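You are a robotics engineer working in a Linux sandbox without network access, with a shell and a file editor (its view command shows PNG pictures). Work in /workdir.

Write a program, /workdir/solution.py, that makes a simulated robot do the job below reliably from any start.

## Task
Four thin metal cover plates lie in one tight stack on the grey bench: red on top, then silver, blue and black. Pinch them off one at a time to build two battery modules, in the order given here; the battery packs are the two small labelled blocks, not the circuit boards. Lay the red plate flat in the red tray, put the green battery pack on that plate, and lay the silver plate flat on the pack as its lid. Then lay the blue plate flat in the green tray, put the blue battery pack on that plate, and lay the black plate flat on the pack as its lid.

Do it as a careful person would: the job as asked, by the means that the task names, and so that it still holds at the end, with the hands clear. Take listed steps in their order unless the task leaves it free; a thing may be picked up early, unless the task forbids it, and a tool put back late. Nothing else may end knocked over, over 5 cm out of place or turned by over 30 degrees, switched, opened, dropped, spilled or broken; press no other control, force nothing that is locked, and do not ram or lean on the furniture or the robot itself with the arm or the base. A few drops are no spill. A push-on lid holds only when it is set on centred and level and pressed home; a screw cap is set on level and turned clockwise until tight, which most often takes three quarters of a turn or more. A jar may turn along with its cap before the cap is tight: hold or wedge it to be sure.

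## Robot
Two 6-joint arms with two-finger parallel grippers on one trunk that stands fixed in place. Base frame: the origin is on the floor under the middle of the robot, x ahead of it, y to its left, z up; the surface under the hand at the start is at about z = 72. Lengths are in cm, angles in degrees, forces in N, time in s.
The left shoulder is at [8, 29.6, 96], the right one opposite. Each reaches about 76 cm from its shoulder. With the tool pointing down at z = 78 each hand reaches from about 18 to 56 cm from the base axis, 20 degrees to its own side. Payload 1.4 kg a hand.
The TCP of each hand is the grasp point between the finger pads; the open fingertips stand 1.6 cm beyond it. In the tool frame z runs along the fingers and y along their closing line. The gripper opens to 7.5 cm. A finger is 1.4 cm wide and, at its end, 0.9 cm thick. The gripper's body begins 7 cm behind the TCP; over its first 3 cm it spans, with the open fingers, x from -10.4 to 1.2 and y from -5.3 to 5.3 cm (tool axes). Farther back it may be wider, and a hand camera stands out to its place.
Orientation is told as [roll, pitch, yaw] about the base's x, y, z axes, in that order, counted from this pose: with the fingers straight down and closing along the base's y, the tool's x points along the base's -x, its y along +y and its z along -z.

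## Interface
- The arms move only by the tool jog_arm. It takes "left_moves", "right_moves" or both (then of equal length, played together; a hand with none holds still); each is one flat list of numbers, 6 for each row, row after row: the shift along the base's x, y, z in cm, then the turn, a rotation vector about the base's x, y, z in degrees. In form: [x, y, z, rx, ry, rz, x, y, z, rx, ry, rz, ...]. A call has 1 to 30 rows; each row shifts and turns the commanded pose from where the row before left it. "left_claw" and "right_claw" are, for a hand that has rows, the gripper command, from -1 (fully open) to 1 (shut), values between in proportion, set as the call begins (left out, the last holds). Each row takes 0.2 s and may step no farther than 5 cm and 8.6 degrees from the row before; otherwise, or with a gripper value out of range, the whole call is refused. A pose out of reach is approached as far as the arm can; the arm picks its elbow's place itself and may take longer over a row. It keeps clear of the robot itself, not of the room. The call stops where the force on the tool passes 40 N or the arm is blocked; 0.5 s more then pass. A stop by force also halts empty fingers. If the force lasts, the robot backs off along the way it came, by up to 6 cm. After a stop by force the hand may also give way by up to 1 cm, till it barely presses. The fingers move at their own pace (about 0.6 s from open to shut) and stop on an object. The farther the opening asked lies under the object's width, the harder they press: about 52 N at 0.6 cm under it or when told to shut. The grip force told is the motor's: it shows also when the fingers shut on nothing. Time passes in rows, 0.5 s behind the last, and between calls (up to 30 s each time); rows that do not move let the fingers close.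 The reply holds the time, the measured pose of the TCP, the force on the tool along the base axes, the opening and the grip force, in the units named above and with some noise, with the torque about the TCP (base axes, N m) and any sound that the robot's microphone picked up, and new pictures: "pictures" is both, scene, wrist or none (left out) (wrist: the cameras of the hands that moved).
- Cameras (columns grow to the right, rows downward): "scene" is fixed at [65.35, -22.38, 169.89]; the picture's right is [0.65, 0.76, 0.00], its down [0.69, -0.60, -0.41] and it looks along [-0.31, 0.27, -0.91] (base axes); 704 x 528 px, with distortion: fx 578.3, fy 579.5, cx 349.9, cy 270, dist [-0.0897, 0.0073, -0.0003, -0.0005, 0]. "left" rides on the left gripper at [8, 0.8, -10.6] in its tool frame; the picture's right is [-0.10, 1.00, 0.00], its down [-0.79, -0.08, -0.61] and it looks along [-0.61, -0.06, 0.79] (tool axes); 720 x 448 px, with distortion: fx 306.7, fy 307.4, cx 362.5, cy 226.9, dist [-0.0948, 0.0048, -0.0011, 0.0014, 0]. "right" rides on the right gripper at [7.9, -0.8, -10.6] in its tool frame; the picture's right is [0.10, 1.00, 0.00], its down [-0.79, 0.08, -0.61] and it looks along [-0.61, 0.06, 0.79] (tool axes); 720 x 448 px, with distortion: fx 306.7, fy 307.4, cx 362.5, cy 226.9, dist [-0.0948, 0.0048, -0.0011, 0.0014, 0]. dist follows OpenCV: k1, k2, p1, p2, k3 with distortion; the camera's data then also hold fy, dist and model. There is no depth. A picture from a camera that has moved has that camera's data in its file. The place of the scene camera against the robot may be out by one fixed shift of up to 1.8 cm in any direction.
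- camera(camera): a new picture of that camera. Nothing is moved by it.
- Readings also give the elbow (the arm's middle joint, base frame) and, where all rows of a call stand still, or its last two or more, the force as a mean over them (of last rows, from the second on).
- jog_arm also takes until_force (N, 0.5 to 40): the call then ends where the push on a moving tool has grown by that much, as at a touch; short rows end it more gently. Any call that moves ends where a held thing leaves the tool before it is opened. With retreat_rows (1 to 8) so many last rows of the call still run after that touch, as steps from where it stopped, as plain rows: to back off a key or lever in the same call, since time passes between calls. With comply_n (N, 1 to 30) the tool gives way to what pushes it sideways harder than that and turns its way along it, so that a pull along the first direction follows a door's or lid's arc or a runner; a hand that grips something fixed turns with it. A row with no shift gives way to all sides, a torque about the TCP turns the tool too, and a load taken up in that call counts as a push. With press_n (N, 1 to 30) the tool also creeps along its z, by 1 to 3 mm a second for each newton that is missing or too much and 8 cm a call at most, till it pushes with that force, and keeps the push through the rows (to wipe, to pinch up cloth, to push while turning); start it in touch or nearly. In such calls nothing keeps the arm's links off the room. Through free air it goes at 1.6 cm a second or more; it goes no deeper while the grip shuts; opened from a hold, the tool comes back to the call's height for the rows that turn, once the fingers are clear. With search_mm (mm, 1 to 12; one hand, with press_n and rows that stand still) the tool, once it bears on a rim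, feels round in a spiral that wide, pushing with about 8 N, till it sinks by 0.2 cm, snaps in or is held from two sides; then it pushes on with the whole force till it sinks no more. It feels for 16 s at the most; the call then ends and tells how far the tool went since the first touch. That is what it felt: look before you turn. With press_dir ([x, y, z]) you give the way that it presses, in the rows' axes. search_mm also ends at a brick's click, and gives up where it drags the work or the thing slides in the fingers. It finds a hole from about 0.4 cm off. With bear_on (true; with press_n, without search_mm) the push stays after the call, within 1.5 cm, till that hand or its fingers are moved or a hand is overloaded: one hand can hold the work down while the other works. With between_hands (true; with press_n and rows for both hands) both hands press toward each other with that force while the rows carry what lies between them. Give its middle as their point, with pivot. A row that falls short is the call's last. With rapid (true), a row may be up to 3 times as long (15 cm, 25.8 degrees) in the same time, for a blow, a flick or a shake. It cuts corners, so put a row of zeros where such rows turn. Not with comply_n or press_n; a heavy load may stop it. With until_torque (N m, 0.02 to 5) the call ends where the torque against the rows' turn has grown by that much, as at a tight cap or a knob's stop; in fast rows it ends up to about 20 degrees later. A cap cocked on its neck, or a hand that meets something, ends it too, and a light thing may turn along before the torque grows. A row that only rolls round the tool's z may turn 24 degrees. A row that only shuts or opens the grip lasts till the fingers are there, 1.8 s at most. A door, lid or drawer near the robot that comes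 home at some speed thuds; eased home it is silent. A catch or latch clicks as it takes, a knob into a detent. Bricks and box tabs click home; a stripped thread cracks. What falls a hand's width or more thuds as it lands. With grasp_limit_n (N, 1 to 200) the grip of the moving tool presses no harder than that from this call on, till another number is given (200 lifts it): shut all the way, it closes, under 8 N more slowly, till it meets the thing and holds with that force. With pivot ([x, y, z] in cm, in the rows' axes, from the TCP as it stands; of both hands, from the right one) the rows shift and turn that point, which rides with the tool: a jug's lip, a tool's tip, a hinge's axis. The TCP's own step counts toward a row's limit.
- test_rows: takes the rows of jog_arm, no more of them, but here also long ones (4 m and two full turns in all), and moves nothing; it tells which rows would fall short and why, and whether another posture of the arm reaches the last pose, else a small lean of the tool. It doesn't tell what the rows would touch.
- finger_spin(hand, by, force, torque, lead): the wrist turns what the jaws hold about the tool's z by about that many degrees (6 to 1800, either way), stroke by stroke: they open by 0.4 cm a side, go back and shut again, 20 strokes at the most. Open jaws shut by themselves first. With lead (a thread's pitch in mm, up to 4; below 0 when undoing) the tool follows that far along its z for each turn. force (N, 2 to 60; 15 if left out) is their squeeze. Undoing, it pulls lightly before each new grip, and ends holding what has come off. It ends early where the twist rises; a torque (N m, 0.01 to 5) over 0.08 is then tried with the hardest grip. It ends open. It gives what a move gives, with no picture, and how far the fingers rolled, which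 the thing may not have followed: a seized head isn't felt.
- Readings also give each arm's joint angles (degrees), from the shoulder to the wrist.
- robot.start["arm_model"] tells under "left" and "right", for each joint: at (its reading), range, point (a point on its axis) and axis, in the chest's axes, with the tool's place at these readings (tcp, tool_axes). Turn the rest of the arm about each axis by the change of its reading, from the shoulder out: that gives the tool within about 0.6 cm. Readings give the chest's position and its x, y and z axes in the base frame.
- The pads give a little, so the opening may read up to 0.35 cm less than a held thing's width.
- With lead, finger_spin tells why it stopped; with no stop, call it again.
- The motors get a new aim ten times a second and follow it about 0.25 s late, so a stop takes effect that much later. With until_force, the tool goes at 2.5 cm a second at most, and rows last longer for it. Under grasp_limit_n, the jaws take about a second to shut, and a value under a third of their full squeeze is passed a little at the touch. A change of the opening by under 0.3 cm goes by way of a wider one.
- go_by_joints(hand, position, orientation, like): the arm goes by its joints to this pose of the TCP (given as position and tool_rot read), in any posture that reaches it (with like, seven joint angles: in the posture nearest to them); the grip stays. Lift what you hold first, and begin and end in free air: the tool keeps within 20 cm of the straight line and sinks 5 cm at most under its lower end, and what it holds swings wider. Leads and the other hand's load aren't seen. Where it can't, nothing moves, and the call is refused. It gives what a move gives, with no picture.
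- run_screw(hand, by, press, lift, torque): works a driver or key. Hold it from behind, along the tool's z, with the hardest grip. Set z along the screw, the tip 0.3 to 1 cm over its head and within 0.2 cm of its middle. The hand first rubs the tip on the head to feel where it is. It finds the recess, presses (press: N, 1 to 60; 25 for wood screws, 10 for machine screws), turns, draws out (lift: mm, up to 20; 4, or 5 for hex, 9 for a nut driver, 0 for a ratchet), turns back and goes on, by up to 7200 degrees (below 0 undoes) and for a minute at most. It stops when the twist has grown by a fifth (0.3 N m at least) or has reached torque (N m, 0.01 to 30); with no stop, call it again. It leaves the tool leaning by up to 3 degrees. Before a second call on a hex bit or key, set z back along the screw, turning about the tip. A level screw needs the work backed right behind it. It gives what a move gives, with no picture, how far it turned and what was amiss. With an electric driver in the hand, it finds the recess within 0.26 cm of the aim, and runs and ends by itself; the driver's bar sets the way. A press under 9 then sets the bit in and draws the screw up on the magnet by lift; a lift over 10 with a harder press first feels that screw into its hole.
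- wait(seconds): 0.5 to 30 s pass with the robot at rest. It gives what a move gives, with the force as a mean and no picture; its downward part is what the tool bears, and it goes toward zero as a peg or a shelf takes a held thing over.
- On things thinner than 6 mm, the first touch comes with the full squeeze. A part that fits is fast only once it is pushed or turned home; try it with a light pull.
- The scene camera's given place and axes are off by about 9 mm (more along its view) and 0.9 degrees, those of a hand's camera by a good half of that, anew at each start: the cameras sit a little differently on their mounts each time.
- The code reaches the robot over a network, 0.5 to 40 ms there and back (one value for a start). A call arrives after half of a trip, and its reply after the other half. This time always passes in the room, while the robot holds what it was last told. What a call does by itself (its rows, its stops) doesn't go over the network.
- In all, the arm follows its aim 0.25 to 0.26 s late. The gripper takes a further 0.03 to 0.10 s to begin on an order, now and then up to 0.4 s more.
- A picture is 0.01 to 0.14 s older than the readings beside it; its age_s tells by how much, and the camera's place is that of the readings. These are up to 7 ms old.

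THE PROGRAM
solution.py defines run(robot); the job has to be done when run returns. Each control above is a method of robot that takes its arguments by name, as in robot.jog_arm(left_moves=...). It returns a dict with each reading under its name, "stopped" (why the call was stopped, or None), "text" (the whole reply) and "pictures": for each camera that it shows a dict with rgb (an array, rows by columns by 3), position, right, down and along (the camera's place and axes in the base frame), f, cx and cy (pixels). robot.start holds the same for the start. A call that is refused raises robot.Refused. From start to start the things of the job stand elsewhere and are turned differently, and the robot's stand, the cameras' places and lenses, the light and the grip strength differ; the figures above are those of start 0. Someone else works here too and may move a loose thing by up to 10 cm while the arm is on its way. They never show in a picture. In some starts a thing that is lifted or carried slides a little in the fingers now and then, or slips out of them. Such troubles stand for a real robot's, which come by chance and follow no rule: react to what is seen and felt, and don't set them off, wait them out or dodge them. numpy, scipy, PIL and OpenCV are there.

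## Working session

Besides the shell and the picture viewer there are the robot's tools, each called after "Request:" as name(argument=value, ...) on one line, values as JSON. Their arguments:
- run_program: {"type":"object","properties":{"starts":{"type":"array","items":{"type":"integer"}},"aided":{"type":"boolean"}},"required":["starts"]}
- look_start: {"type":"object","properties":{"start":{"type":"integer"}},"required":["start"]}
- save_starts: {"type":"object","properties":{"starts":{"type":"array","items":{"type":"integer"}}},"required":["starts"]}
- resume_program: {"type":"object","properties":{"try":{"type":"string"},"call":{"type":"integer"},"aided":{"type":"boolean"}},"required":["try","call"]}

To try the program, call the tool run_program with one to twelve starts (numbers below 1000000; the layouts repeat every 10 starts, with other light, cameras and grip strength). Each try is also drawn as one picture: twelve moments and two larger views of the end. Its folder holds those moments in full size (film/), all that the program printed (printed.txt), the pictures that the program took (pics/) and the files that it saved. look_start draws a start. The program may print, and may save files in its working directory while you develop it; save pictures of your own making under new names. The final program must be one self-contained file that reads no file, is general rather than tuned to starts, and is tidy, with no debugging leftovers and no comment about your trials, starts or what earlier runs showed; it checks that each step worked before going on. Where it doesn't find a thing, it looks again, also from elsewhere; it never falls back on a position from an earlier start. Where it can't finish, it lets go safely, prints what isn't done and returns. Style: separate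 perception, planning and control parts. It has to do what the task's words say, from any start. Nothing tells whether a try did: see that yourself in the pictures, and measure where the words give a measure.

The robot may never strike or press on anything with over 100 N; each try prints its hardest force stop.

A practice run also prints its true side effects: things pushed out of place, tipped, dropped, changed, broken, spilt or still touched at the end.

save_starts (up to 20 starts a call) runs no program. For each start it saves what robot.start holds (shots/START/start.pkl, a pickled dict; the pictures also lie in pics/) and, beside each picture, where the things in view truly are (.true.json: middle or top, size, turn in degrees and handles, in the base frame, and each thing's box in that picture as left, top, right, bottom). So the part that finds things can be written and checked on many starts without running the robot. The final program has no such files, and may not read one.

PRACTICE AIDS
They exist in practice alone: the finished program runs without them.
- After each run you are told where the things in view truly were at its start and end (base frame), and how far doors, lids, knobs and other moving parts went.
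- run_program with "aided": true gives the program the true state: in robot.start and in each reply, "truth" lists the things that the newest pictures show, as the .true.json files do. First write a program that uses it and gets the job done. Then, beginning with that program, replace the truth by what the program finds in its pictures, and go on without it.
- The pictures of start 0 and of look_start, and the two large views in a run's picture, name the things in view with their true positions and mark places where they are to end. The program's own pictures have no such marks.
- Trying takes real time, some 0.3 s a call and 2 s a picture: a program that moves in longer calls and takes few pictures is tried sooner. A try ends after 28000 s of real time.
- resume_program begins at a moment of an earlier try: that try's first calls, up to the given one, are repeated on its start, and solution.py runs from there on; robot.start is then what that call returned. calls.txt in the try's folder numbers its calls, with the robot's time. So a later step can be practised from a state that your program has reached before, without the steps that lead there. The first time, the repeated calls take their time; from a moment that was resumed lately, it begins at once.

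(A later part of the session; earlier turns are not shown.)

```bash
cd /workdir; cat src/50_world.py; cat dev/hook.py dev/drop.py dev/rec.py
```

```text
# ---------------------------------------------------------------------------
# Perception: what lies where
# ---------------------------------------------------------------------------

def area_around(points, margin):
    """The part of the bench within a margin of these points."""
    places = np.clip(np.reshape(points, (-1, 3))[:, :2], *BENCH_AREA.T)
    return np.clip([places.min(0) - margin, places.max(0) + margin], *BENCH_AREA.T).T


def overlap(first, second):
    return np.clip(first.T, *second.T).T


class Thing:
    """A tray, pack or plate. It can only lie on things of a lower layer, which were there before it."""

    def __init__(self, colour, shape, layer, stacked_on=()):
        self.colour, self.shape, self.layer, self.stacked_on = colour, shape, layer, stacked_on
        self.landmark = None
        self.whereabouts = BENCH_AREA

    def __str__(self):
        return f"the {self.colour} {self.shape.name}"

    @property
    def known(self):
        return self.whereabouts is None

    @property
    def pose(self):
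        """Its origin is the middle of its underside."""
        return self.landmark.pose

    def heights(self, points):
        """Height of its upper side over or under these points; that of the bench where it is not."""
        pose, (length, width, height) = self.pose, self.shape.size
        local = pose.inverse @ points
        climb = (height - local[..., 2]) / pose.R[2, 2]
        x, y, _ = np.moveaxis(local + climb[..., None] * pose.R[2], -1, 0)
        heights = np.where(box(x, y, length, width), points[..., 2] + climb, BENCH_Z)
        return np.where(box(x, y, *TRAY_INSIDE), BENCH_Z + TRAY_FLOOR, heights) if self.shape is TRAY else heights

    def lies_over(self, other):
        points = self.pose @ self.shape.footprint(-0.3, spacing=0.8)
        return self.layer > other.layer and (other.heights(points) > BENCH_Z).any()

    def walls_between(self, first, second):
        """Corners of those walls of this tray that have the two points on different sides."""
        walls = []
        for axis, sign in product((0, 1), (-1, 1)):
            beyond = sign * (self.pose.inverse @ [first, second])[:, axis] - TRAY_INSIDE[axis] / 2
            if beyond.prod() < 0:
                wall = TRAY.body
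                wall[:, axis] = sign * np.maximum(sign * wall[:, axis], TRAY_INSIDE[axis] / 2)
                walls.append(self.pose @ wall)
        return walls


def ground(points, things):
    """Height, at these points, of the bench and of these things on it."""
    return np.max([np.full(points.shape[:-1], BENCH_Z)] + [thing.heights(points) for thing in things], axis=0)


@dataclass
class Finding:
    """A pose that explains a picture, how well it does, and whether it takes a stack to lie beneath."""

    merit: float
    pose: Pose
    sighting: Sighting
    stacked: bool


class World:
    """The things of the job as last seen, and the ground that they make for one another."""

    FLAT = np.array([20.0, 20.0, 0.03, 0.2, 0.2, 60.0])
    TILTED = np.array([20.0, 20.0, 0.6, 12.0, 12.0, 60.0])
    NEARBY = np.array([0.4, 0.4, np.inf, np.inf, np.inf, 4.0])
    SLOPES = np.array(list(product(np.arange(-5, 6) * 0.15, repeat=2)))
    NUDGES = [Pose(attitude(heading) @ [1.3, 0, 0]).turned(turn)
              for heading, turn in product(range(0, 360, 60), (-10, 10))]

    def __init__(self, start):
        self.calibration = Calibration(start)
        self.trays = {colour: Thing(colour, TRAY, 0) for colour in ("red", "green")}
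        self.packs = {colour: Thing(colour, PACK, 1) for colour in ("green", "blue")}
        self.plates = {}
        for layer, colour in enumerate(("black", "blue", "silver", "red"), 2):
            self.plates[colour] = Thing(colour, PLATE, layer, list(self.plates.values()))
        self.things = [*self.trays.values(), *self.packs.values(), *self.plates.values()]

    @property
    def known(self):
        return [thing for thing in self.things if thing.known]

    def load(self, thing):
        """What lies on or in the thing."""
        return [other for other in self.known if other.lies_over(thing)]

    def plate_under(self, thing):
        """The topmost plate that the thing lies on, if any."""
        return max((plate for plate in self.plates.values() if plate.known and thing.lies_over(plate)),
                   key=lambda plate: plate.layer, default=None)

    def beneath(self, thing):
        """All that the thing could lie on."""
        return [other for other in self.known if other.layer < thing.layer]

    def around(self, thing):
        """All that stays where it is when the thing is cleared and moved."""
        return [other for other in self.known if other is not thing and not (thing.known and other.lies_over(thing))]

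    def gap(self, thing, pose, margin):
        """The least height of the thing's underside, widened by a margin, over the ground."""
        points = pose @ thing.shape.footprint(margin)
        return (points[:, 2] - ground(points, self.beneath(thing))).min()

    def rest(self, thing, pose):
        """How the thing comes to lie on the ground, with its middle and heading as in this pose."""
        level, grid = Pose.level(*pose.p[:2], BENCH_Z, pose.yaw), thing.shape.footprint(-0.3)
        under, slope = ground(level @ grid, self.beneath(thing)), np.zeros(2)
        for scale in (1, 0.2, 0.04):
            slopes = slope + scale * self.SLOPES
            heights = (under - slopes @ grid[:, :2].T).max(1)
            best = np.argmin(heights + 0.15 * np.linalg.norm(slopes, axis=1))
            slope = slopes[best]
        pitch, roll = np.degrees(np.arctan([slope[0], slope[1] / np.hypot(1, slope[0])]))
        return Pose([*pose.p[:2], heights[best]], attitude(pose.yaw, pitch, roll))

    def firm_spots(self, thing, pose):
        """Points of the thing's top, in its axes, on which a finger can press without tipping it."""
        grid = thing.shape.footprint(-0.3)
        points = self.rest(thing, pose) @ grid
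        gaps = points[:, 2] - ground(points, self.beneath(thing))
        hull = cv2.convexHull(grid[gaps < gaps.min() + 0.08, :2].astype(np.float32))
        firm = [cv2.pointPolygonTest(hull, (x, y), True) > 0.45 for x, y, _ in grid]
        return grid[firm] + [0, 0, thing.shape.size[2]]

    def in_place(self, thing, under):
        """Whether the thing lies flat within a tray, or flat and square on another thing."""
        offset = under.pose.inverse @ thing.pose
        if under.shape is TRAY:
            x, y, _ = (offset @ ring(thing.shape.size[0], thing.shape.size[1] + 1.8, 0.05, 0)).T
            placed, height = box(x, y, *TRAY_INSIDE).all(), TRAY_FLOOR
        else:
            placed = np.linalg.norm(offset.p[:2]) < 0.7 and abs(wrapped(offset.yaw, 180)) < 8
            height = under.shape.size[2]
        return placed and offset.tilt < 3 and abs(offset.p[2] - height) < 0.17

    def spread(self, pose):
        return self.FLAT if pose.tilt < 3 else self.TILTED

    def put(self, thing, pose, nearby=NEARBY):
        """Takes the thing to be about at this pose."""
        thing.landmark = self.calibration.include(Landmark(pose, np.minimum(self.spread(pose), nearby)))
        thing.whereabouts = None

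    def stack_up(self, plates, pose):
        """Takes the plates to lie on one another on the bench, square beneath this pose."""
        for level, plate in enumerate(plates):
            self.put(plate, Pose.level(*pose.p[:2], BENCH_Z + level * PLATE.size[2], pose.yaw))

    def lift(self, thing):
        """Takes the thing off the ground; wherever it comes down, it is on top."""
        self.stack_up([plate for plate in thing.stacked_on if plate.known and thing.lies_over(plate)], thing.pose)
        thing.whereabouts = area_around(thing.pose.p, 8)
        thing.landmark, thing.stacked_on = None, ()
        thing.layer = 1 + max(other.layer for other in self.things)

    def unblocked(self, view, thing, pose):
        """The view without what may hide the thing at this pose."""
        solids = [other.pose @ other.shape.body for other in self.known if other.layer > thing.layer]
        if thing.shape is not TRAY and pose.p[2] < BENCH_Z + 0.9:
            solids += [wall for tray in self.trays.values() if tray.known and tray.pose.distance(pose) < 18
                       for wall in tray.walls_between(view.pose.p, pose.p)]
        return view.behind(solids, 2)

    def track(self, view, thing):
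        """Fits the thing where it is expected; tells whether it is there, or None if that is out of view."""
        clear = self.unblocked(view, thing, thing.pose)
        if share_in_view(clear, thing.shape, thing.pose) < 0.3:
            return None
        doubt = self.calibration.doubt(view, thing.landmark)
        for sigmas, least_support in ((2, 0.66), (5, 0.75)):
            seen = fit_outline(clear, thing.shape, thing.colour, thing.pose, doubt, sigmas)
            if seen and seen.support > least_support and seen.surprise < 25:
                self.calibration.add(view, thing.landmark, seen)
                return True
        return False

    def fit(self, view, thing, guess, stacked):
        """Fits the thing as it could lie, on the ground or on its stack, while it looks as in the guess."""
        ray = guess.p - view.pose.p
        height = BENCH_Z + PLATE.size[2] * len(thing.stacked_on) if stacked else self.rest(thing, guess).p[2]
        start = guess.shifted(ray * (height - guess.p[2]) / ray[2])
        start = start if stacked else self.rest(thing, start)
        doubt = view.doubt_at(start) + np.diag(np.minimum(self.spread(start), 1.5 * self.NEARBY)) ** 2
        seen = fit_outline(self.unblocked(view, thing, start), thing.shape, thing.colour, start, doubt)
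        if seen is None or seen.visible < 0.45:
            return None
        tilted = start.tilt >= 3
        pose = seen.pose if tilted else Pose(np.r_[seen.pose.p[:2], start.p[2]], start.R).turned(seen.pose.yaw - start.yaw)
        play = 0.6 if tilted else 0.15
        if not stacked and (self.gap(thing, pose, -0.6) < -play or self.gap(thing, pose, 0.3) > play):
            return None
        for other in self.plates.values():
            alike = other is not thing and other.colour in GREYS and thing.colour in GREYS
            if alike and other.known and other.pose.distance(pose) < 2 and not self.load(other):
                return None
        return Finding(seen.support * seen.visible ** 0.3 + 0.05 * stacked - 0.06 * tilted, pose, seen, stacked)

    def best_fit(self, view, thing, guesses):
        ways = product(guesses, thing.shape.turns, {False, bool(thing.stacked_on)})
        findings = [self.fit(view, thing, guess.turned(turn), stacked) for guess, turn, stacked in ways]
        return max(filter(None, findings), key=lambda finding: finding.merit, default=None)

    def seek(self, view, thing, area):
        """Searches an area of the view for the thing, lying flat or leaning; tells whether it is found."""
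        levels = BENCH_Z + np.array([0.0] if thing.shape is TRAY else [0.3, 1.4, 2.6])
        scored = [found for level in levels for found in search(view, thing.shape, thing.colour, level, area, 3)]
        guesses = [pose for _, pose in sorted(scored, key=lambda found: -found[0])]
        best = self.best_fit(view, thing, guesses)
        if thing.shape is not TRAY and (best is None or best.merit < 0.8):
            nudged = [guess @ nudge for guess in guesses[:3] for nudge in self.NUDGES]
            best = self.best_fit(view, thing, guesses + nudged)
        if best is None or best.merit < 0.62:
            return False
        self.relocate(thing, best)
        self.calibration.add(view, thing.landmark, best.sighting)
        return True

    def relocate(self, thing, finding):
        """Puts the thing where it was found: a tray with its contents, a plate with its stack."""
        pose = finding.pose
        if thing.shape is TRAY and thing.landmark:
            move = pose.turned(180 * round((thing.pose.yaw - pose.yaw) / 180)) @ thing.pose.inverse
            for other in self.load(thing):
                self.put(other, move @ other.pose)
        if finding.stacked and not all(plate.known and plate.pose.distance(pose) < 2.5 for plate in thing.stacked_on):
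            self.stack_up(thing.stacked_on, pose)
        self.put(thing, pose, nearby=np.inf)

    def update(self, view, thing):
        """Looks for the thing where it was and around there; tells whether it is seen, or may be hidden."""
        return self.track(view, thing) is not False or self.seek(view, thing, area_around(thing.pose.p, 13))

    def review(self, view, thing):
        """Looks for the packs and plates next to a thing, which it may have shifted, and under it."""
        neighbours = [other for other in self.around(thing)
                      if other.shape is not TRAY and other.pose.distance(thing.pose) < 10]
        for other in sorted(neighbours, key=lambda other: -other.layer):
            above = [plate for plate in self.known if other in plate.stacked_on]
            tracked = self.track(view, other)
            if (tracked is False or above and not tracked) and self.seek(view, other, area_around(other.pose.p, 7)):
                for plate in above:
                    if plate.pose.distance(other.pose) > 1:
                        plate.stacked_on = ()
                        self.put(plate, self.rest(plate, plate.pose))

    def watch_trays(self, view, hand):
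        """Updates the trays near the hand; one that should be in plain view but is not counts as lost."""
        for tray in self.trays.values():
            if tray.known and tray.pose.distance(hand) < 24 and self.track(view, tray) is False:
                in_plain_view = share_in_view(view, TRAY, tray.pose) > 0.6
                if not self.seek(view, tray, area_around(tray.pose.p, 13)) and in_plain_view:
                    tray.whereabouts = area_around(tray.pose.p, 11)

    def face_shows(self, view, plate):
        """Whether what is in view of the plate's face has its colour."""
        colours = view.colours(view.project(plate.pose @ plate.shape.footprint(-0.4))[None])[0]
        colours = colours[np.isfinite(colours[:, 0])]
        return len(colours) < 10 or np.mean(purity(colours, plate.colour) > 1) > 0.3

    def clutter(self, view):
        """A test of whether the view shows, at points of the bench, anything but it and the known things."""
        clear = view.behind([thing.pose @ thing.shape.body for thing in self.known], 5)

        def cluttered(points):
            pixels = view.project(points * [1, 1, 0] + [0, 0, BENCH_Z])[None]
            if np.isnan(view.colours(pixels)).any() or points[:, 0].min() < BENCH_AREA[0, 0] + 3:
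                return True
            colours = clear.colours(pixels)[0]
            colours = np.vstack([colours[np.isfinite(colours[:, 0])], np.ones(3)])
            usual = np.median(colours, axis=0).clip(0.65)
            foreign = (np.abs(colours - usual).max(1) > 0.3) | (purity(colours, "silver") < 1)
            return foreign.sum() > 0.015 * len(points)

        return cluttered


# ---- dev hooks ----
def _truth_of(rec,thing,pose):
    key={'tray':'tray','pack':'battery pack','plate':'plate'}[thing.shape.name]
    c=[t for t in (rec.truth or []) if key in t['name'] and 'yaw' in t]
    if not c: return ''
    mid=pose@[0,0,thing.shape.size[2]/2]; t=min(c,key=lambda t:np.linalg.norm((t['centre']-mid)*[1,1,3]))
    return 'err %s yaw %.0f tilt %.0f/%.0f'%(mid-t['centre'],wrapped(pose.yaw-t['yaw']-90*(thing.shape is PACK),180),pose.tilt,t['tilt'])
def _wrap(cls,name,after=None,before=None):
    f=getattr(cls,name)
    def g(self,*a,**k):
        if before: before(self,*a,**k)
        t=_time.process_time(); r=f(self,*a,**k)
        if after: after(self,r,_time.process_time()-t,*a,**k)
        return r
    setattr(cls,name,g)
R=None; LAST={}
def _keep(w,view,dt):
    arm=w.arm if view.camera!='scene' else None
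    R.views.append(dict(n=R.n,cam=view.camera,pic=R.pic,joints=view.joints,opening=arm.opening if arm else None,pose=view.pose.twist,doubt=view.doubt,hand=arm.hand.twist if arm else None,hidden=cv2.imencode('.png',view.hidden)[1],
        held=str(w.load.thing) if w.load else None,things={str(t):(t.pose.twist,t.layer,len(t.stacked_on)) for t in w.world.known},truth=R.truth))
    print('  look v%d %s n%d t%.0f cpu %.1f'%(len(R.views)-1,view.camera,R.n,R.t,dt))
_wrap(Worker,'look',_keep); _wrap(Worker,'survey',_keep)
_fo=fit_outline
def fit_outline(*a):
    LAST['s']=_fo(*a); return LAST['s']
def _tr(w,r,dt,view,thing):
    s=LAST.get('s')
    if r is None and thing.shape is TRAY: return
    if r and thing.shape is TRAY and s.support>.8: return
    print('    track',thing,r,'vis %.2f sup %.2f sur %.0f'%(s.visible,s.support,s.surprise) if s and r is not None else '',_truth_of(R,thing,thing.pose))
_wrap(World,'track',_tr)
def _bf(w,r,dt,*a): LAST['f']=r
_wrap(World,'best_fit',_bf)
def _sk(w,r,dt,view,thing,area):
    f=LAST['f']; print('    seek',thing,r,'cpu %.1f'%dt,'merit %.2f vis %.2f at %s'%(f.merit,f.sighting.visible,f.pose.p) if f else '',_truth_of(R,thing,thing.pose) if r else '')
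_wrap(World,'seek',_sk)
_wrap(Worker,'take',before=lambda w,t,g:print(' TAKE',t,'n%d t%.0f'%(R.n,R.t),g.side,'shallow' if g.shallow else 'deep','risk %.1f strain %.1f'%(g.risk,g.strain),g.closing.twist))
_wrap(Worker,'drag',before=lambda w,t,s,o,e:print('DRAG',t,'n%d'%R.n,t.pose.p,'tilt %.0f'%t.pose.tilt,'to',e.p))
_wrap(Planner,'drag',lambda p,r,dt,v,t:print('  dragplan cpu %.1f'%dt,r and (r[0],r[1].twist)))
_wrap(Job,'set_aside',before=lambda j,t,g,o=None:print('ASIDE',t,o is not None))
_wrap(Job,'find',before=lambda j,t:print(' FIND',t,'n%d'%R.n,t.whereabouts.ravel()))
_wrap(Planner,'module_place',lambda p,r,dt,tray,parts:print('  module cpu %.1f'%dt,r and (tray.pose.inverse@r).twist))
def _ff(w,r,dt,plate,grip): LAST['face']=r; print('  felt %.2f deeper %.2f'%(w.tip_errors[w.arm.side][-1],w.deeper),((plate.pose@grip.closing).inverse@r).twist)
_wrap(Worker,'felt_pose',_ff)
_wrap(Arm,'feel_down',lambda a,r,dt:print('    give %.2f'%r))
_wrap(Planner,'spare_place',lambda p,r,dt,*a:print('  spare cpu %.1f'%dt,r[0] and r[0].twist))
_wrap(Worker,'pinch',lambda w,r,dt,p,g:print('  pinch',r,'n%d t%.0f'%(R.n,R.t),(LAST['face'].inverse@w.arm.hand).twist,w.arm.opening,w.arm.squeeze))
_wrap(Worker,'clasp',lambda w,r,dt,p,g:print('  clasp',r,'n%d t%.0f'%(R.n,R.t),((p.pose@g.closing).inverse@w.arm.hand).twist,w.arm.opening,w.arm.squeeze))
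def _sd(w,goal): LAST['goal']=goal; LAST['thing']=w.load.thing; LAST['hand']=w.over(goal)[1]
_wrap(Worker,'set_down',lambda w,r,dt,goal:print('  RESULT',LAST['thing'],(goal.inverse@LAST['thing'].pose).twist),_sd)
_wrap(Worker,'let_go',before=lambda w:print('  let go n%d t%.0f'%(R.n,R.t),(LAST['hand'].inverse@w.arm.hand).twist if 'hand' in LAST else ''))
def run(robot):
    global R
    R=Rec(robot)
    try: Job(R).run()
    finally:
        R.save(); print('end n%d t%.0f cpu %.0f'%(R.n,R.t,_time.process_time()))


# ---- dev: forced drops ----
_DROP=dict(rng=None,count=Counter(),w=None)
DROP_P={'plate':0.65,'pack':0.45}
_follow=Arm.follow; _go=Worker.go
def _go2(w,side,hand):
    _DROP['w']=w; return _go(w,side,hand)
Worker.go=_go2
def _follow2(arm,path):
    w=_DROP['w']
    if _DROP['rng'] is None: _DROP['rng']=np.random.default_rng(int(R.start['pictures']['scene']['rgb'].sum())+DROP_SEED)
    rng=_DROP['rng']
    if w and w.load and arm.holds and _DROP['count'][w.load.thing]<2 and rng.random()<DROP_P[w.load.thing.shape.name]:
        _DROP['count'][w.load.thing]+=1
        aims=arm.aims_along(path,speed=4.5); k=max(1,int(len(aims)*rng.uniform(0.12,1.0)))
        arm.send(aims[:k])
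        claw=1-2*(w.load.thing.shape.size[1]+1.5)/7.5
        arm.send(aims[k:k+2] or aims[-1:],**{arm.side+'_claw':claw})
        raise Setback('FORCED DROP of %s at n%d %s'%(w.load.thing,R.n,arm.hand.p))
    return _follow(arm,path)
Arm.follow=_follow2
DROP_SEED=0


# ---- dev recorder ----
import pickle, time as _time
np.set_printoptions(precision=2, suppress=True, linewidth=200)
class Rec:
    def __init__(s, robot):
        s.r=robot; s.start=robot.start; s.Refused=robot.Refused; s.n=0; s.log=[]; s.views=[]; s.truth={}; s.t=0; s.note(robot.start)
    def note(s,o):
        if o.get('truth'): s.truth=o['truth']
        s.t=o.get('time_s',s.t)
    def __getattr__(s, name):
        def call(*a,**k):
            o=getattr(s.r,name)(*a,**k); s.n+=1; s.note(o)
            s.log.append((name,k,{a:b for a,b in o.items() if a!='pictures'}))
            if o.get('stopped'): print('   STOP',s.n,o['stopped'])
            for c,p in (o.get('pictures') or {}).items(): s.pic=dict({a:b for a,b in p.items() if a!='rgb'},png=cv2.imencode('.png',p['rgb'])[1])
            return o
        return call
    def save(s):
        st={k:v for k,v in s.start.items() if k!='pictures'}; st['pictures']={c:{a:b for a,b in p.items() if a!='rgb'} for c,p in s.start['pictures'].items()}
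        pickle.dump(dict(start=st,log=s.log,views=[]),open('rec.pkl','wb'))
        for k in range(0,len(s.views),50): pickle.dump(s.views[k:k+50],open('views%02d.pkl'%(k//50),'wb'))
_out=open('out.txt','w'); _print=print
def print(*a):
    _print(*a,file=_out,flush=True)
    if not str(a[0])[:1].isdigit() and not str(a[0]).startswith(' ') and not str(a[0]).startswith('module'): _print(*a)
```

```bash
cd /workdir; cat src/00_head.py src/10_geometry.py src/20_views.py
```

```text
"""Builds two battery modules from a tight stack of four thin cover plates.

Perception fits the outlines of the known things to the pictures and, from the same fits,
calibrates the soft arms and the cameras. Planning chooses grips, places and routes that the arms
reach. Control moves an arm against its joint friction. The job does each step, looks whether it
worked, and redoes what did not. Lengths are in cm, angles in degrees, forces in N.
"""

from collections import Counter, defaultdict
from copy import copy
from dataclasses import dataclass, replace
from itertools import compress, product

import cv2
import numpy as np
from scipy.linalg import block_diag
from scipy.spatial.transform import Rotation

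SIDES = ("left", "right")
BENCH_Z = 72.0
BENCH_AREA = np.array([[20.0, 76.0], [-48.0, 52.0]])
CARRY_Z = BENCH_Z + 4.4
TIP_BEYOND_TCP = 1.6
TIP_EDGE = 0.25
FULL_OPENING = 7.5
PINCH_DEPTH = 0.1
TRAY_FLOOR = 0.4
TRAY_INSIDE = (18.8, 11.8)


class Setback(Exception):
    """A step did not work; the job looks again and retries."""


class Lost(Exception):
    """A thing was not found, so the job cannot go on."""


# ---------------------------------------------------------------------------
# Geometry
# ---------------------------------------------------------------------------

def rotation(vector):
    """Matrix of a rotation vector in degrees."""
    return cv2.Rodrigues(np.radians(np.asarray(vector, float)))[0]


def rotation_vector(matrix):
    """Rotation vector, in degrees, of a matrix."""
    return Rotation.from_matrix(matrix).as_rotvec(degrees=True)


def attitude(yaw, lean=0.0, roll=0.0):
    """Axes turned by yaw, with the fingers leaning forward and the closing line rolled."""
    return rotation([0, 0, yaw]) @ rotation([0, -lean, 0]) @ rotation([roll, 0, 0])


def wrapped(angle, period=360.0):
    return (angle + period / 2) % period - period / 2


def skew(v):
    return np.array([[0, -v[2], v[1]], [v[2], 0, -v[0]], [-v[1], v[0], 0]])


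def nearest_rotation(matrix):
    left, _, right = np.linalg.svd(matrix)
    return left @ right


def twist_transfer(offset):
    """Maps a small twist (cm, degrees) at one point to the same motion at a point that far away."""
    matrix = np.eye(6)
    matrix[:3, 3:] = -np.radians(skew(offset))
    return matrix


def twist_axes(R):
    """Maps a twist given in the axes R to the axes that R is given in."""
    return np.kron(np.eye(2), R)


class Pose:
    """A rigid placement. Things have x along their length and z up; a hand has its origin between
    the fingertips, y along the closing line and z from the fingertips toward the wrist."""

    def __init__(self, p=(0.0, 0.0, 0.0), R=None):
        self.p = np.array(p, float)
        self.R = np.eye(3) if R is None else R

    @classmethod
    def level(cls, x, y, z, yaw):
        return cls([x, y, z], attitude(yaw))

    @classmethod
    def of_twist(cls, twist):
        return cls(twist[:3], rotation(twist[3:]))

    def __matmul__(self, other):
        if isinstance(other, Pose):
            return Pose(self.p + self.R @ other.p, self.R @ other.R)
        return np.asarray(other, float) @ self.R.T + self.p

    @property
    def inverse(self):
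        return Pose(-self.R.T @ self.p, self.R.T)

    @property
    def twist(self):
        return np.r_[self.p, rotation_vector(self.R)]

    @property
    def yaw(self):
        return np.degrees(np.arctan2(self.R[1, 0], self.R[0, 0]))

    @property
    def tilt(self):
        return np.degrees(np.arccos(np.clip(self.R[2, 2], -1, 1)))

    def shifted(self, shift):
        return Pose(self.p + shift, self.R)

    def raised(self, height):
        return self.shifted([0, 0, height])

    def turned(self, angle):
        """The same placement turned about its own z axis."""
        return Pose(self.p, self.R @ attitude(angle))

    def step_to(self, other):
        """Shift and turn, in the outer axes, that lead from this placement to the other."""
        return np.r_[other.p - self.p, rotation_vector(other.R @ self.R.T)]

    def distance(self, other):
        """Distance as seen from above."""
        return np.linalg.norm(self.p[:2] - other.p[:2])


class Chain:
    """The nominal kinematics of one arm: it swings, bends in three joints, rolls and spins."""

    MOVING = [0, 1, 3, 4, 5, 6]
    SQUARE = np.array([0.0, 0.0, 90.0, 90.0, 90.0, 0.0])
    TOOL_IN_HAND = Pose([0, 0, TIP_BEYOND_TCP], np.diag([-1.0, 1.0, -1.0]))

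    def __init__(self, start, side):
        model = start["arm_model"][side]
        chest = Pose(start["chest position"], nearest_rotation(np.transpose(start["chest axes"])))
        tool = chest @ Pose(model["tcp"], nearest_rotation(np.transpose(model["tool_axes"])))
        axes = np.array(model["axis"])[self.MOVING] @ chest.R.T
        self.side = side
        self.limits = np.array(model["range"])[self.MOVING]
        self.hand, self.axes, self.points = self.bend(
            tool @ self.TOOL_IN_HAND.inverse, axes / np.linalg.norm(axes, axis=1, keepdims=True),
            chest @ np.array(model["point"])[self.MOVING], self.SQUARE - np.array(model["at"])[self.MOVING])
        self.wrist = np.r_[self.points[5, :2], self.points[4, 2]]

    @staticmethod
    def bend(hand, axes, points, angles):
        """The hand, the joints' axes and points on them, after the joints have turned by these angles."""
        link, new_axes, new_points = Pose(), [], []
        for axis, point, angle in zip(axes, points, angles):
            new_axes.append(link.R @ axis)
            new_points.append(link @ point)
            turn = rotation(axis * angle)
            link = link @ Pose(point - turn @ point, turn)
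        return link @ hand, np.array(new_axes), np.array(new_points)

    def forward(self, joints):
        """The hand, and the twist that one degree of each joint gives it."""
        hand, axes, points = self.bend(self.hand, self.axes, self.points, joints - self.SQUARE)
        return hand, np.vstack([np.radians(np.cross(axes, hand.p - points)).T, axes.T])

    def inverse(self, hand):
        """The joint angles, elbow up, that put the hand there; None if the arm is too short."""
        wrist = hand @ (self.hand.inverse @ self.wrist) - self.points[0]
        swing = np.degrees(np.arctan2(wrist[1], wrist[0]))
        pitch, roll, spin = Rotation.from_matrix(attitude(-swing) @ hand.R).as_euler("YXZ", degrees=True)
        links = np.diff(np.vstack([self.points[:4], self.wrist]), axis=0)
        mount, upper, fore, last = links[:, 0] + 1j * links[:, 2]
        goal = np.hypot(*wrist[:2]) + 1j * wrist[2] - mount - last * np.exp(-1j * np.radians(pitch))
        cosine = (abs(goal) ** 2 - abs(upper) ** 2 - abs(fore) ** 2) / (2 * abs(upper * fore))
        if abs(cosine) > 1:
            return None
        elbow = np.angle(fore / upper) + np.arccos(cosine)
        shoulder, elbow = np.degrees([np.angle((upper + fore * np.exp(-1j * elbow)) / goal), elbow])
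        angles = np.array([swing, shoulder, elbow, pitch - shoulder - elbow, roll, spin])
        return self.SQUARE + angles * np.sign(self.axes.sum(1))

    def read_hand(self, reading):
        roll, pitch, yaw = reading[self.side + "_tool_rot"]
        R = attitude(yaw, -pitch, roll)
        return Pose(reading[self.side + "_position"] - TIP_BEYOND_TCP * R[:, 2], R)

    def read_joints(self, reading):
        """The joint angles, sharpened by the finer reading of the tool's position."""
        joints = np.array(reading[self.side + "_joint angles"])[self.MOVING]
        hand, jacobian = self.forward(joints)
        weight = np.array([6.0, 6.0, 6.0, 1.0, 1.0, 1.0])
        system = np.vstack([jacobian * weight[:, None], np.eye(6)])
        error = np.r_[hand.step_to(self.read_hand(reading)) * weight, np.zeros(6)]
        return joints + np.linalg.lstsq(system, error, rcond=None)[0]


# ---------------------------------------------------------------------------
# Perception: pictures
# ---------------------------------------------------------------------------

LEAST_CHROMA = {"red": 0.3, "green": 0.15, "blue": 0.24}
GREYS = {"silver": (0.25, 9.0), "black": (-1.0, 0.62)}


class View:
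    """One picture with its lens, and the calibration's best guess of where it was taken from."""

    def __init__(self, camera, picture, joints=None):
        self.camera, self.joints = camera, joints
        self.focal = np.array([picture["f"], picture.get("fy", picture["f"])])
        self.centre = np.array([picture["cx"], picture["cy"]])
        self.distortion = np.array(picture.get("dist", np.zeros(5)), float)
        self.pose = reported_pose(picture)
        self.doubt = np.zeros((6, 6))
        self.image = white_balanced(picture["rgb"])
        self.hidden = np.zeros(self.image.shape[:2], np.uint8)

    def pixels(self, local):
        """Pixels of points given in the camera's axes; far outside the picture where not in view."""
        depth = np.maximum(local[..., 2], 1e-3)
        x, y = local[..., 0] / depth, local[..., 1] / depth
        r2 = x * x + y * y
        k1, k2, p1, p2, k3 = self.distortion
        radial = 1 + r2 * (k1 + r2 * (k2 + r2 * k3))
        bent = np.stack([x * radial + 2 * p1 * x * y + p2 * (r2 + 2 * x * x),
                         y * radial + 2 * p2 * x * y + p1 * (r2 + 2 * y * y)], -1)
        return np.where((r2 < 3.5)[..., None], bent * self.focal + self.centre, -1e4)

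    def project(self, points):
        return self.pixels(self.pose.inverse @ points)

    def doubt_at(self, pose):
        """Covariance, in its own axes, that the camera's uncertainty lends to a thing's pose."""
        transfer = twist_axes(pose.R.T) @ twist_transfer(pose.p - self.pose.p)
        return transfer @ self.doubt @ transfer.T

    def behind(self, solids, margin):
        """A copy of the view that these convex solids, widened by a margin in pixels, block."""
        view = copy(self)
        view.hidden = self.hidden.copy()
        for corners in solids:
            local = self.pose.inverse @ corners
            if local[:, 2].max() > 0:
                local[:, 2] = np.maximum(local[:, 2], 0.56 * np.linalg.norm(local[:, :2], axis=1) + 1e-3)
                hull = cv2.convexHull(np.round(self.pixels(local)).astype(np.int32))
                cv2.fillConvexPoly(view.hidden, hull, 1)
                cv2.polylines(view.hidden, [hull], True, 1, 2 * int(margin) + 1)
        return view

    def colours(self, pixels):
        """Colours at a grid of pixels; not a number outside the picture and where it is blocked."""
        where = pixels.astype(np.float32)
        colours = cv2.remap(self.image, where, None, cv2.INTER_LINEAR, borderValue=(np.nan,) * 3)
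        colours[cv2.remap(self.hidden, where, None, cv2.INTER_NEAREST) > 0] = np.nan
        return colours


def reported_pose(picture):
    axes = np.transpose([picture["right"], picture["down"], picture["along"]])
    return Pose(picture["position"], nearest_rotation(axes))


def white_balanced(rgb):
    """The picture scaled so that the grey of the bench is (1, 1, 1)."""
    image = rgb.astype(np.float32)
    colours = image[::5, ::5].reshape(-1, 3)
    light = colours.mean(1)
    greys = colours[(np.ptp(colours, axis=1) < 0.25 * light) & (light > np.percentile(light, 60))]
    return image / np.median(greys if len(greys) else colours, axis=0).clip(1)


def chroma(colours, name):
    red, green, blue = np.moveaxis(colours, -1, 0)
    if name == "red":
        return red - np.maximum(green, blue)
    if name == "green":
        return green - np.maximum(np.maximum(red, 2.5 * red - 1.5 * blue), 1.4 * blue - 0.4 * green)
    return blue - np.maximum(red, 2 * green - blue)


def purity(colours, name):
    """Above 1 where the colours pass as the named one."""
    light = colours.mean(-1)
    if name in GREYS:
        darkest, lightest = GREYS[name]
        neutral = 2 - np.ptp(colours, axis=-1) / (0.25 * light + 0.05)
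        return np.minimum(neutral, 1 + 5 * np.minimum(light - darkest, lightest - light))
    return chroma(colours, name) / (LEAST_CHROMA[name] * (light + 0.06))


def hand_solids(opening):
    """Corners, in the hand's axes, of the two fingers and the gripper's body."""
    finger = np.array([[-0.4, 0, 0], [0.25, 0, 0], [-0.4, 0.3, 0], [0.8, 0, 1.6], [-0.5, 0.7, 2.4],
                       [2.6, 0, 8.0], [-1.3, 0, 7.0], [-1.3, 2.0, 6.4], [-0.6, 2.0, 8.6]])
    finger[:, 1] += opening / 2
    body = np.array(list(product((-0.6, 4.0), (-4.0, 4.0), (7.9, 11.0))))
    return [finger, finger * [1, -1, 1], body]
```

```bash
cd /workdir; cat src/30_outlines.py src/40_calibration.py
```

```text
# ---------------------------------------------------------------------------
# Perception: finding a thing in a picture and fitting its outline
# ---------------------------------------------------------------------------

def ring(length, width, radius, height, shift=0.0):
    """Corners of a level rectangle with rounded corners."""
    angles = np.radians(np.linspace(0, 90, 4) + np.arange(0, 360, 90)[:, None])
    x = np.array([[1], [-1], [-1], [1]]) * (length / 2 - radius) + radius * np.cos(angles)
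    y = np.array([[1], [1], [-1], [-1]]) * (width / 2 - radius) + radius * np.sin(angles)
    return np.c_[x.ravel() + shift, y.ravel(), np.full(x.size, height)]


class Profiles:
    """Colours along lines that cross an outline from within, in steps of half a pixel."""

    PADDING = 5

    def __init__(self, view, pixels, normals, reach):
        steps = np.arange(-2 * (reach + self.PADDING), 2 * (reach + self.PADDING) + 1) / 2
        self.colours = view.colours(pixels[:, None] + normals[:, None] * steps[:, None])
        self.offsets = self.at(steps[None], 0)[0]

    def at(self, values, shift):
        """For each place on the lines, the value that many pixels farther out."""
        first = int(2 * (self.PADDING + shift))
        return values[:, first:values.shape[1] - 4 * self.PADDING + first]

    def drop(self, values):
        return self.at(values, -1) - self.at(values, 1)


def colour_edge(profiles, colour):
    """Strength of the edge at which a colour ends, and where such an edge is plausible."""
    values, pure = chroma(profiles.colours, colour), purity(profiles.colours, colour)
    plausible = (profiles.at(pure, -3) > 1) & (profiles.at(values, 3) < 0.35 * profiles.at(values, -3))
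    return profiles.drop(values), plausible & (profiles.drop(values) > 0.025)


def body_edge(profiles, colour):
    """The same, but without a say where the colour goes on beyond the outline."""
    strength, plausible = colour_edge(profiles, colour)
    goes_on = (purity(profiles.colours, colour) > 1).mean(1) > 0.8
    return np.where(goes_on[:, None] & ~plausible.any(1, keepdims=True), np.nan, strength), plausible


def label_edge(profiles, colour):
    """The same for the edge of a dark label on a coloured ground."""
    values, pure = chroma(profiles.colours, colour), purity(profiles.colours, colour)
    plausible = (profiles.at(pure, 2) > 1) & (profiles.at(values, -2) < 0.5 * profiles.at(values, 2))
    return -profiles.drop(values), plausible & (profiles.drop(values) < -0.02)


def face_edge(profiles, colour):
    """The same for the first sharp change, of whatever colour, at which a plate's smooth face ends."""
    colours = sum(np.roll(profiles.colours, shift, 0) for shift in (-1, 0, 1)) / 3
    change = np.linalg.norm(np.roll(colours, -2, 1) - np.roll(colours, 2, 1), axis=2)
    step, roughness = profiles.at(change, 0), np.maximum(profiles.at(change, -3), profiles.at(change, -4))
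    plausible = (profiles.at(purity(colours, colour), -3) > 1) & (step > 2 * roughness + 0.04)
    return step, plausible & (step >= profiles.at(change, -0.5)) & (step >= profiles.at(change, 0.5))


@dataclass(frozen=True, eq=False)
class Shape:
    """A kind of thing: the convex contours that show, the turns that change its look, and how wide
    the fingers open for it."""

    name: str
    size: tuple
    contours: tuple
    opening: float = FULL_OPENING
    turns: tuple = (0,)

    @property
    def body(self):
        length, width, height = self.size
        return np.vstack([ring(length, width, 0.05, 0.0), ring(length, width, 0.05, height)])

    def footprint(self, margin=0.0, spacing=0.3):
        """A grid of points on the underside."""
        xs, ys = (np.linspace(-extent / 2 - margin, extent / 2 + margin, int(extent / spacing) + 2)
                  for extent in self.size[:2])
        return np.array(list(product(xs, ys, [0.0])))


TRAY = Shape("tray", (20.0, 13.0, 2.5),
             ((np.vstack([ring(19.67, 12.67, 0.9, 0.0), ring(20.0, 13.0, 1.0, 2.2)]), colour_edge),))
PACK = Shape("pack", (7.0, 3.8, 2.2),
             ((np.vstack([ring(6.9, 3.7, 0.3, 0.65), ring(6.9, 3.7, 0.3, 2.05)]), body_edge),
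              (ring(4.35, 2.8, 0.02, 2.2, shift=0.6), label_edge)), opening=6.4, turns=(0, 180))
PLATE = Shape("plate", (8.0, 5.0, 0.2), ((ring(7.7, 4.75, 0.05, 0.2), face_edge),), opening=6.2)
GREY_RIM = 0.16


def outline(view, pose, corners, spacing=3.0):
    """Evenly spaced points on the outline of a convex solid: in its own axes, as pixels, and normals."""
    local = view.pose.inverse @ pose @ corners
    if local[:, 2].min() < 1:
        return np.zeros((0, 3)), np.zeros((0, 2)), np.zeros((0, 2))
    flat = local[:, :2] / local[:, 2:]
    first = cv2.convexHull(flat.astype(np.float32), returnPoints=False)[:, 0]
    last = np.roll(first, -1)
    ends = np.r_[0, np.cumsum(np.linalg.norm(flat[first] - flat[last], axis=1))]
    count = int(np.clip(ends[-1] * view.focal[0] / spacing, 40, 200))
    along = np.interp((np.arange(count) + 0.5) / count * ends[-1], ends, np.arange(len(ends)))
    first, last, share = first[along.astype(int)], last[along.astype(int)], along % 1
    share = share * local[first, 2] / (share * local[first, 2] + (1 - share) * local[last, 2])
    runs = corners[last] - corners[first]
    points = corners[first] + share[:, None] * runs
    pixels = view.project(pose @ points)
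    tangents = view.project(pose @ (points + 1e-3 * runs)) - pixels
    tangents /= np.linalg.norm(tangents, axis=1, keepdims=True) + 1e-12
    return points, pixels, np.c_[tangents[:, 1], -tangents[:, 0]]


def find_edges(view, pixels, normals, cue, colour, reach):
    """How far out along each normal the edge lies (not a number if nowhere), and which are in view."""
    profiles = Profiles(view, pixels, normals, reach)
    strength, plausible = cue(profiles, colour)
    score = np.where(plausible, np.sqrt(np.abs(strength)), 0) * np.exp(-0.5 * (profiles.offsets / reach) ** 2)
    rows = np.arange(len(pixels))
    best = np.clip(np.nan_to_num(score).argmax(1), 1, len(profiles.offsets) - 2)
    before, peak, after = (strength[rows, best + step] for step in (-1, 0, 1))
    fraction = np.clip(0.5 * (after - before) / np.maximum(2 * peak - before - after, 1e-6), -1, 1)
    offsets = np.where(score[rows, best] > 0, profiles.offsets[best] + fraction / 2, np.nan)
    return offsets, np.isfinite(strength[:, np.abs(profiles.offsets) <= 2]).all(1)


def share_in_view(view, shape, pose):
    """The share of a thing's outline that nothing would hide."""
    pixels = outline(view, pose, shape.contours[0][0])[1]
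    return np.isfinite(view.colours(pixels[None])[0, :, 0]).mean() if len(pixels) else 0.0


@dataclass
class Sighting:
    """A fitted outline. For a twist t of the pose, |matrix @ t - misfit| tells how ill it would fit."""

    pose: Pose
    in_camera: Pose
    matrix: np.ndarray
    misfit: np.ndarray
    visible: float
    support: float
    surprise: float


def fit_outline(view, shape, colour, guess, covariance, sigmas=2):
    """Moves a guessed pose, as far as its covariance allows, until the contours lie on the edges.
    The edge of a grey face may show on either side of the plate's bare rim."""
    prior = np.linalg.inv(covariance)
    twist, ceiling = np.zeros(6), 45
    rim = GREY_RIM * view.focal[0] / np.linalg.norm(guess.p - view.pose.p) if colour in GREYS else 0.0
    for _ in range(8):
        pose = guess @ Pose.of_twist(twist)
        slopes, offsets, visible = [], [], []
        for corners, cue in shape.contours:
            points, pixels, normals = outline(view, pose, corners)
            if not len(points):
                return None
            moved = [view.project(pose @ Pose.of_twist(step) @ points) for step in 0.01 * np.eye(6)]
            slopes.append(np.einsum("knc,nc->nk", (moved - pixels) / 0.01, normals))
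            spread = np.sqrt(np.median(np.einsum("nk,kl,nl->n", slopes[-1], covariance, slopes[-1])))
            reach = int(np.clip(sigmas * spread, 3, ceiling))
            found, seen = find_edges(view, pixels + rim / 2 * normals, normals, cue, colour, reach + int(rim / 2))
            offsets.append(found)
            visible.append(seen)
        slopes, offsets, visible = np.vstack(slopes), np.concatenate(offsets), np.concatenate(visible)
        found = np.isfinite(offsets)
        if found.sum() < 12:
            return None
        slopes, offsets, step = slopes[found], offsets[found], np.zeros(6)
        scale = max(0.5, reach / 4)
        for _ in range(5):
            on_rim = np.clip(offsets - slopes @ step, -rim / 2, rim / 2) * 0.85
            weights = 24 / len(found) / (scale ** 2 + (offsets - on_rim - slopes @ step) ** 2)
            step = np.linalg.solve(slopes.T * weights @ slopes + prior,
                                   slopes.T * weights @ (offsets - on_rim) - prior @ twist)
        twist += step
        ceiling = max(3, int(0.62 * reach))
    pose, misfit = guess @ Pose.of_twist(twist), offsets - on_rim - slopes @ step
    blur_bias = np.r_[np.sqrt(weights), 1 / (0.4 + rim / 2)]
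    system = np.vstack([np.c_[slopes, misfit] * np.sqrt(weights)[:, None], np.zeros(7)])
    reduced = np.linalg.qr(np.c_[blur_bias, system], mode="r")[1:7, 1:]
    support = np.count_nonzero((np.abs(misfit) < 1.3) & visible[found]) / max(visible.sum(), 1)
    return Sighting(pose, view.pose.inverse @ pose, reduced[:, :6], reduced[:, 6],
                    visible.mean(), support, twist @ prior @ twist)


def box(x, y, length, width):
    return (np.abs(x) < length / 2) & (np.abs(y) < width / 2)


def patterns(shape, x, y):
    """Weights, over a top view of the shape, for its colour, for edges along y, and for any edge."""
    length, width, _ = shape.size
    inside = box(x, y, length - 0.5, width - 0.5)
    around = box(x, y, length + 2.4, width + 2.4) & ~box(x, y, length + 0.8, width + 0.8)
    parts = [[(0.6, inside), (-0.4, around)]]
    if shape is PACK:
        parts = [[(0.45, inside & ~box(x, y, 4.6, 3.0)), (-0.3, box(x, y, 3.4, 2.4)), (-0.25, around)]]
    if shape is PLATE:
        ends = box(np.abs(x) - length / 2 + 0.1, y, 0.5, width - 0.8)
        sides = box(x, np.abs(y) - width / 2 + 0.1, length - 0.8, 0.5)
        face = box(x, y, length - 1.6, width - 1.6)
        parts = [[(0.4, inside), (-0.1, around)], [(0.3, ends), (-0.3, sides)], [(-0.3, face)]]
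    return [sum(weight * region / region.sum() for weight, region in part).astype(np.float32) for part in parts]


def edge_map(colours):
    """Sharp edges as complex numbers of a size up to 1, whose angle is twice that of the edge's normal."""
    smooth = cv2.GaussianBlur(colours, (3, 3), 0)
    gradients = cv2.Sobel(smooth, -1, 1, 0) + 1j * cv2.Sobel(smooth, -1, 0, 1)
    squares = np.nan_to_num((gradients ** 2).sum(2) / 64)
    squares = cv2.blur(squares.real, (5, 5)) + 1j * cv2.blur(squares.imag, (5, 5))
    return squares / (np.abs(squares) + 0.035 ** 2)


def search(view, shape, colour, height, area, count):
    """Scores and poses at which a level thing at that height is likeliest to be, within an area."""
    cell = 0.5 if shape is TRAY else 0.24
    half = int((np.hypot(*shape.size[:2]) / 2 + 2) / cell)
    xs, ys = (np.arange(low - half * cell, high + half * cell, cell / 2) for low, high in area)
    grid = np.dstack([*np.meshgrid(xs, ys), np.full((len(ys), len(xs)), height + 0.8 * shape.size[2])])
    colours = view.colours(view.project(grid))
    match = np.nan_to_num(np.clip(2 * (purity(colours, colour) - 1), -1, 1))[::2, ::2]
    edges = edge_map(colours)[::2, ::2]
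    u, v = np.meshgrid(*[np.arange(-half, half + 1) * cell] * 2)
    yaws, scores = np.arange(0, 180, 7.5), []
    for turn in np.exp(-1j * np.radians(yaws)):
        local = (u + 1j * v) * turn
        features = match, (edges * turn ** 2).real, np.abs(edges)
        scores.append(sum(cv2.filter2D(feature.astype(np.float32), -1, weights)
                          for feature, weights in zip(features, patterns(shape, local.real, local.imag))))
    scores, grid = np.array(scores)[:, half:-half, half:-half], grid[::2, ::2][half:-half, half:-half]
    found = []
    for _ in range(count):
        yaw, row, column = best = np.unravel_index(scores.argmax(), scores.shape)
        if scores[best] > 0.25:
            found.append((scores[best], Pose.level(*grid[row, column, :2], height, yaws[yaw])))
        scores[:, np.linalg.norm(grid - grid[row, column], axis=2) < 0.5 * shape.size[1]] = 0
    return found


# ---------------------------------------------------------------------------
# Perception: calibrating the arms and cameras from the fitted outlines
# ---------------------------------------------------------------------------

class Unknowns:
    """A block of errors to be estimated, with the spread that they have beforehand."""

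    def __init__(self, spread):
        self.spread = np.array(spread, float)
        self.errors = np.zeros(len(spread))
        self.index = None


class Landmark(Unknowns):
    """The pose of a thing for as long as it stays put."""

    def __init__(self, anchor, spread):
        super().__init__(spread)
        self.anchor = anchor

    @property
    def pose(self):
        return self.anchor @ Pose.of_twist(self.errors)


class SceneCameraModel(Unknowns):
    def __init__(self, picture):
        super().__init__([1.0, 1.0, 1.0, 0.8, 0.8, 0.8])
        self.nominal = reported_pose(picture)

    def camera(self, _joints):
        """The camera's pose, and the twist that each error gives it."""
        return self.nominal @ Pose.of_twist(self.errors), twist_axes(self.nominal.R)


class ArmModel(Unknowns):
    """Where a hand and its camera truly are: the joints are offset and sag, the mounts are off."""

    JOINTS, STAND, MOUNT = slice(0, 9), slice(9, 15), slice(15, 21)

    def __init__(self, start, side):
        offsets, sag = [1.0, 1.5, 1.5, 4.0, 1.5, 3.0], [0.6, 0.6, 0.6]
        stand, mount = [2.0, 1.0, 1.0, 1.2, 1.2, 1.2], [0.3, 0.3, 0.3, 0.35, 0.35, 0.35]
        super().__init__(offsets + sag + stand + mount)
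        self.chain = Chain(start, side)
        self.shoulder = Pose(self.chain.points[0])
        self.nominal_mount = self.chain.read_hand(start).inverse @ reported_pose(start["pictures"][side])

    @property
    def stand(self):
        return self.shoulder @ Pose.of_twist(self.errors[self.STAND]) @ self.shoulder.inverse

    @property
    def mount(self):
        return self.nominal_mount @ Pose.of_twist(self.errors[self.MOUNT])

    def deflection(self, joints):
        """Maps the joints' errors to the angles by which the joints stand off their readings."""
        levers = self.chain.forward(joints)[1][2]
        return np.c_[np.eye(6), np.diag(levers)[:, 1:4]]

    def hand(self, joints):
        return self.stand @ self.chain.forward(joints + self.deflection(joints) @ self.errors[self.JOINTS])[0]

    def camera(self, joints):
        """The camera's pose, and the twist that each error gives it."""
        deflection, stand = self.deflection(joints), self.stand
        hand, jacobian = self.chain.forward(joints + deflection @ self.errors[self.JOINTS])
        hand = stand @ hand
        camera = hand @ self.mount
        by_joints = twist_transfer(camera.p - hand.p) @ twist_axes(stand.R) @ jacobian @ deflection
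        return camera, np.c_[by_joints, twist_transfer(camera.p - self.shoulder.p), twist_axes(camera.R)]

    def joints_for(self, hand):
        """The joint readings at which the hand is truly there; None if the arm is too short."""
        angles = self.chain.inverse(self.stand.inverse @ hand)
        if angles is None:
            return None
        unsagged = angles - self.errors[:6]
        return angles - self.deflection(unsagged) @ self.errors[self.JOINTS]


@dataclass
class Observation:
    model: Unknowns
    joints: np.ndarray
    landmark: Landmark
    in_camera: Pose
    matrix: np.ndarray
    misfit: np.ndarray


class Calibration:
    """A robust least-squares estimate of all camera, arm and landmark errors from all sightings."""

    PLAY = np.diag([0.06, 0.06, 0.06, 0.15, 0.15, 0.15]) ** 2

    def __init__(self, start):
        self.blocks, self.observations, self.covariance = [], [], np.zeros((0, 0))
        self.models = {side: self.include(ArmModel(start, side)) for side in SIDES}
        self.models["scene"] = self.include(SceneCameraModel(start["pictures"]["scene"]))

    def include(self, block):
        block.index = len(self.covariance) + np.arange(len(block.spread))
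        self.blocks.append(block)
        self.covariance = block_diag(self.covariance, np.diag(block.spread ** 2))
        return block

    def place(self, view):
        """Gives a view the present estimate of its camera's pose."""
        model = self.models[view.camera]
        view.pose, jacobian = model.camera(view.joints)
        view.doubt = jacobian @ self.covariance[np.ix_(model.index, model.index)] @ jacobian.T + self.PLAY

    @staticmethod
    def leverage(camera, pose):
        """Maps a twist of the camera to the twist by which a thing seems to move."""
        return -twist_axes(pose.R.T) @ twist_transfer(pose.p - camera.p)

    def linearise(self, model, joints, landmark):
        """The landmark's pose in the camera's axes, its change with the errors, and their indices."""
        camera, jacobian = model.camera(joints)
        pose = landmark.pose
        slopes = np.c_[self.leverage(camera, pose) @ jacobian, np.eye(6)]
        return camera.inverse @ pose, slopes, np.r_[model.index, landmark.index]

    def doubt(self, view, landmark):
        """Covariance of the pose in which the landmark should show in this view."""
        _, slopes, index = self.linearise(self.models[view.camera], view.joints, landmark)
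        leverage = self.leverage(view.pose, landmark.pose)
        return slopes @ self.covariance[np.ix_(index, index)] @ slopes.T + leverage @ self.PLAY @ leverage.T

    def add(self, view, landmark, sighting):
        play = sighting.matrix @ self.leverage(view.pose, sighting.pose)
        whiten = np.linalg.inv(np.linalg.cholesky(np.eye(6) + play @ self.PLAY @ play.T))
        self.observations.append(Observation(self.models[view.camera], view.joints, landmark,
                                             sighting.in_camera, whiten @ sighting.matrix,
                                             whiten @ sighting.misfit))
        self.improve(trusted=self.observations[-1])
        self.improve()
        self.place(view)

    def improve(self, trusted=None):
        """One Gauss-Newton step in which ill-fitting observations, but for a trusted one, count little."""
        prior = 1 / np.concatenate([block.spread for block in self.blocks]) ** 2
        information = np.diag(prior)
        gradient = prior * np.concatenate([block.errors for block in self.blocks])
        for seen in self.observations:
            in_camera, slopes, index = self.linearise(seen.model, seen.joints, seen.landmark)
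            residual = seen.matrix @ (seen.in_camera.inverse @ in_camera).twist - seen.misfit
            slopes = seen.matrix @ slopes
            weight = 1 if seen is trusted else 1 / (1 + residual @ residual / 12)
            information[np.ix_(index, index)] += weight * slopes.T @ slopes
            gradient[index] += weight * slopes.T @ residual
        self.covariance = np.linalg.inv(information)
        step = self.covariance @ gradient
        for block in self.blocks:
            block.errors = block.errors - step[block.index]
```

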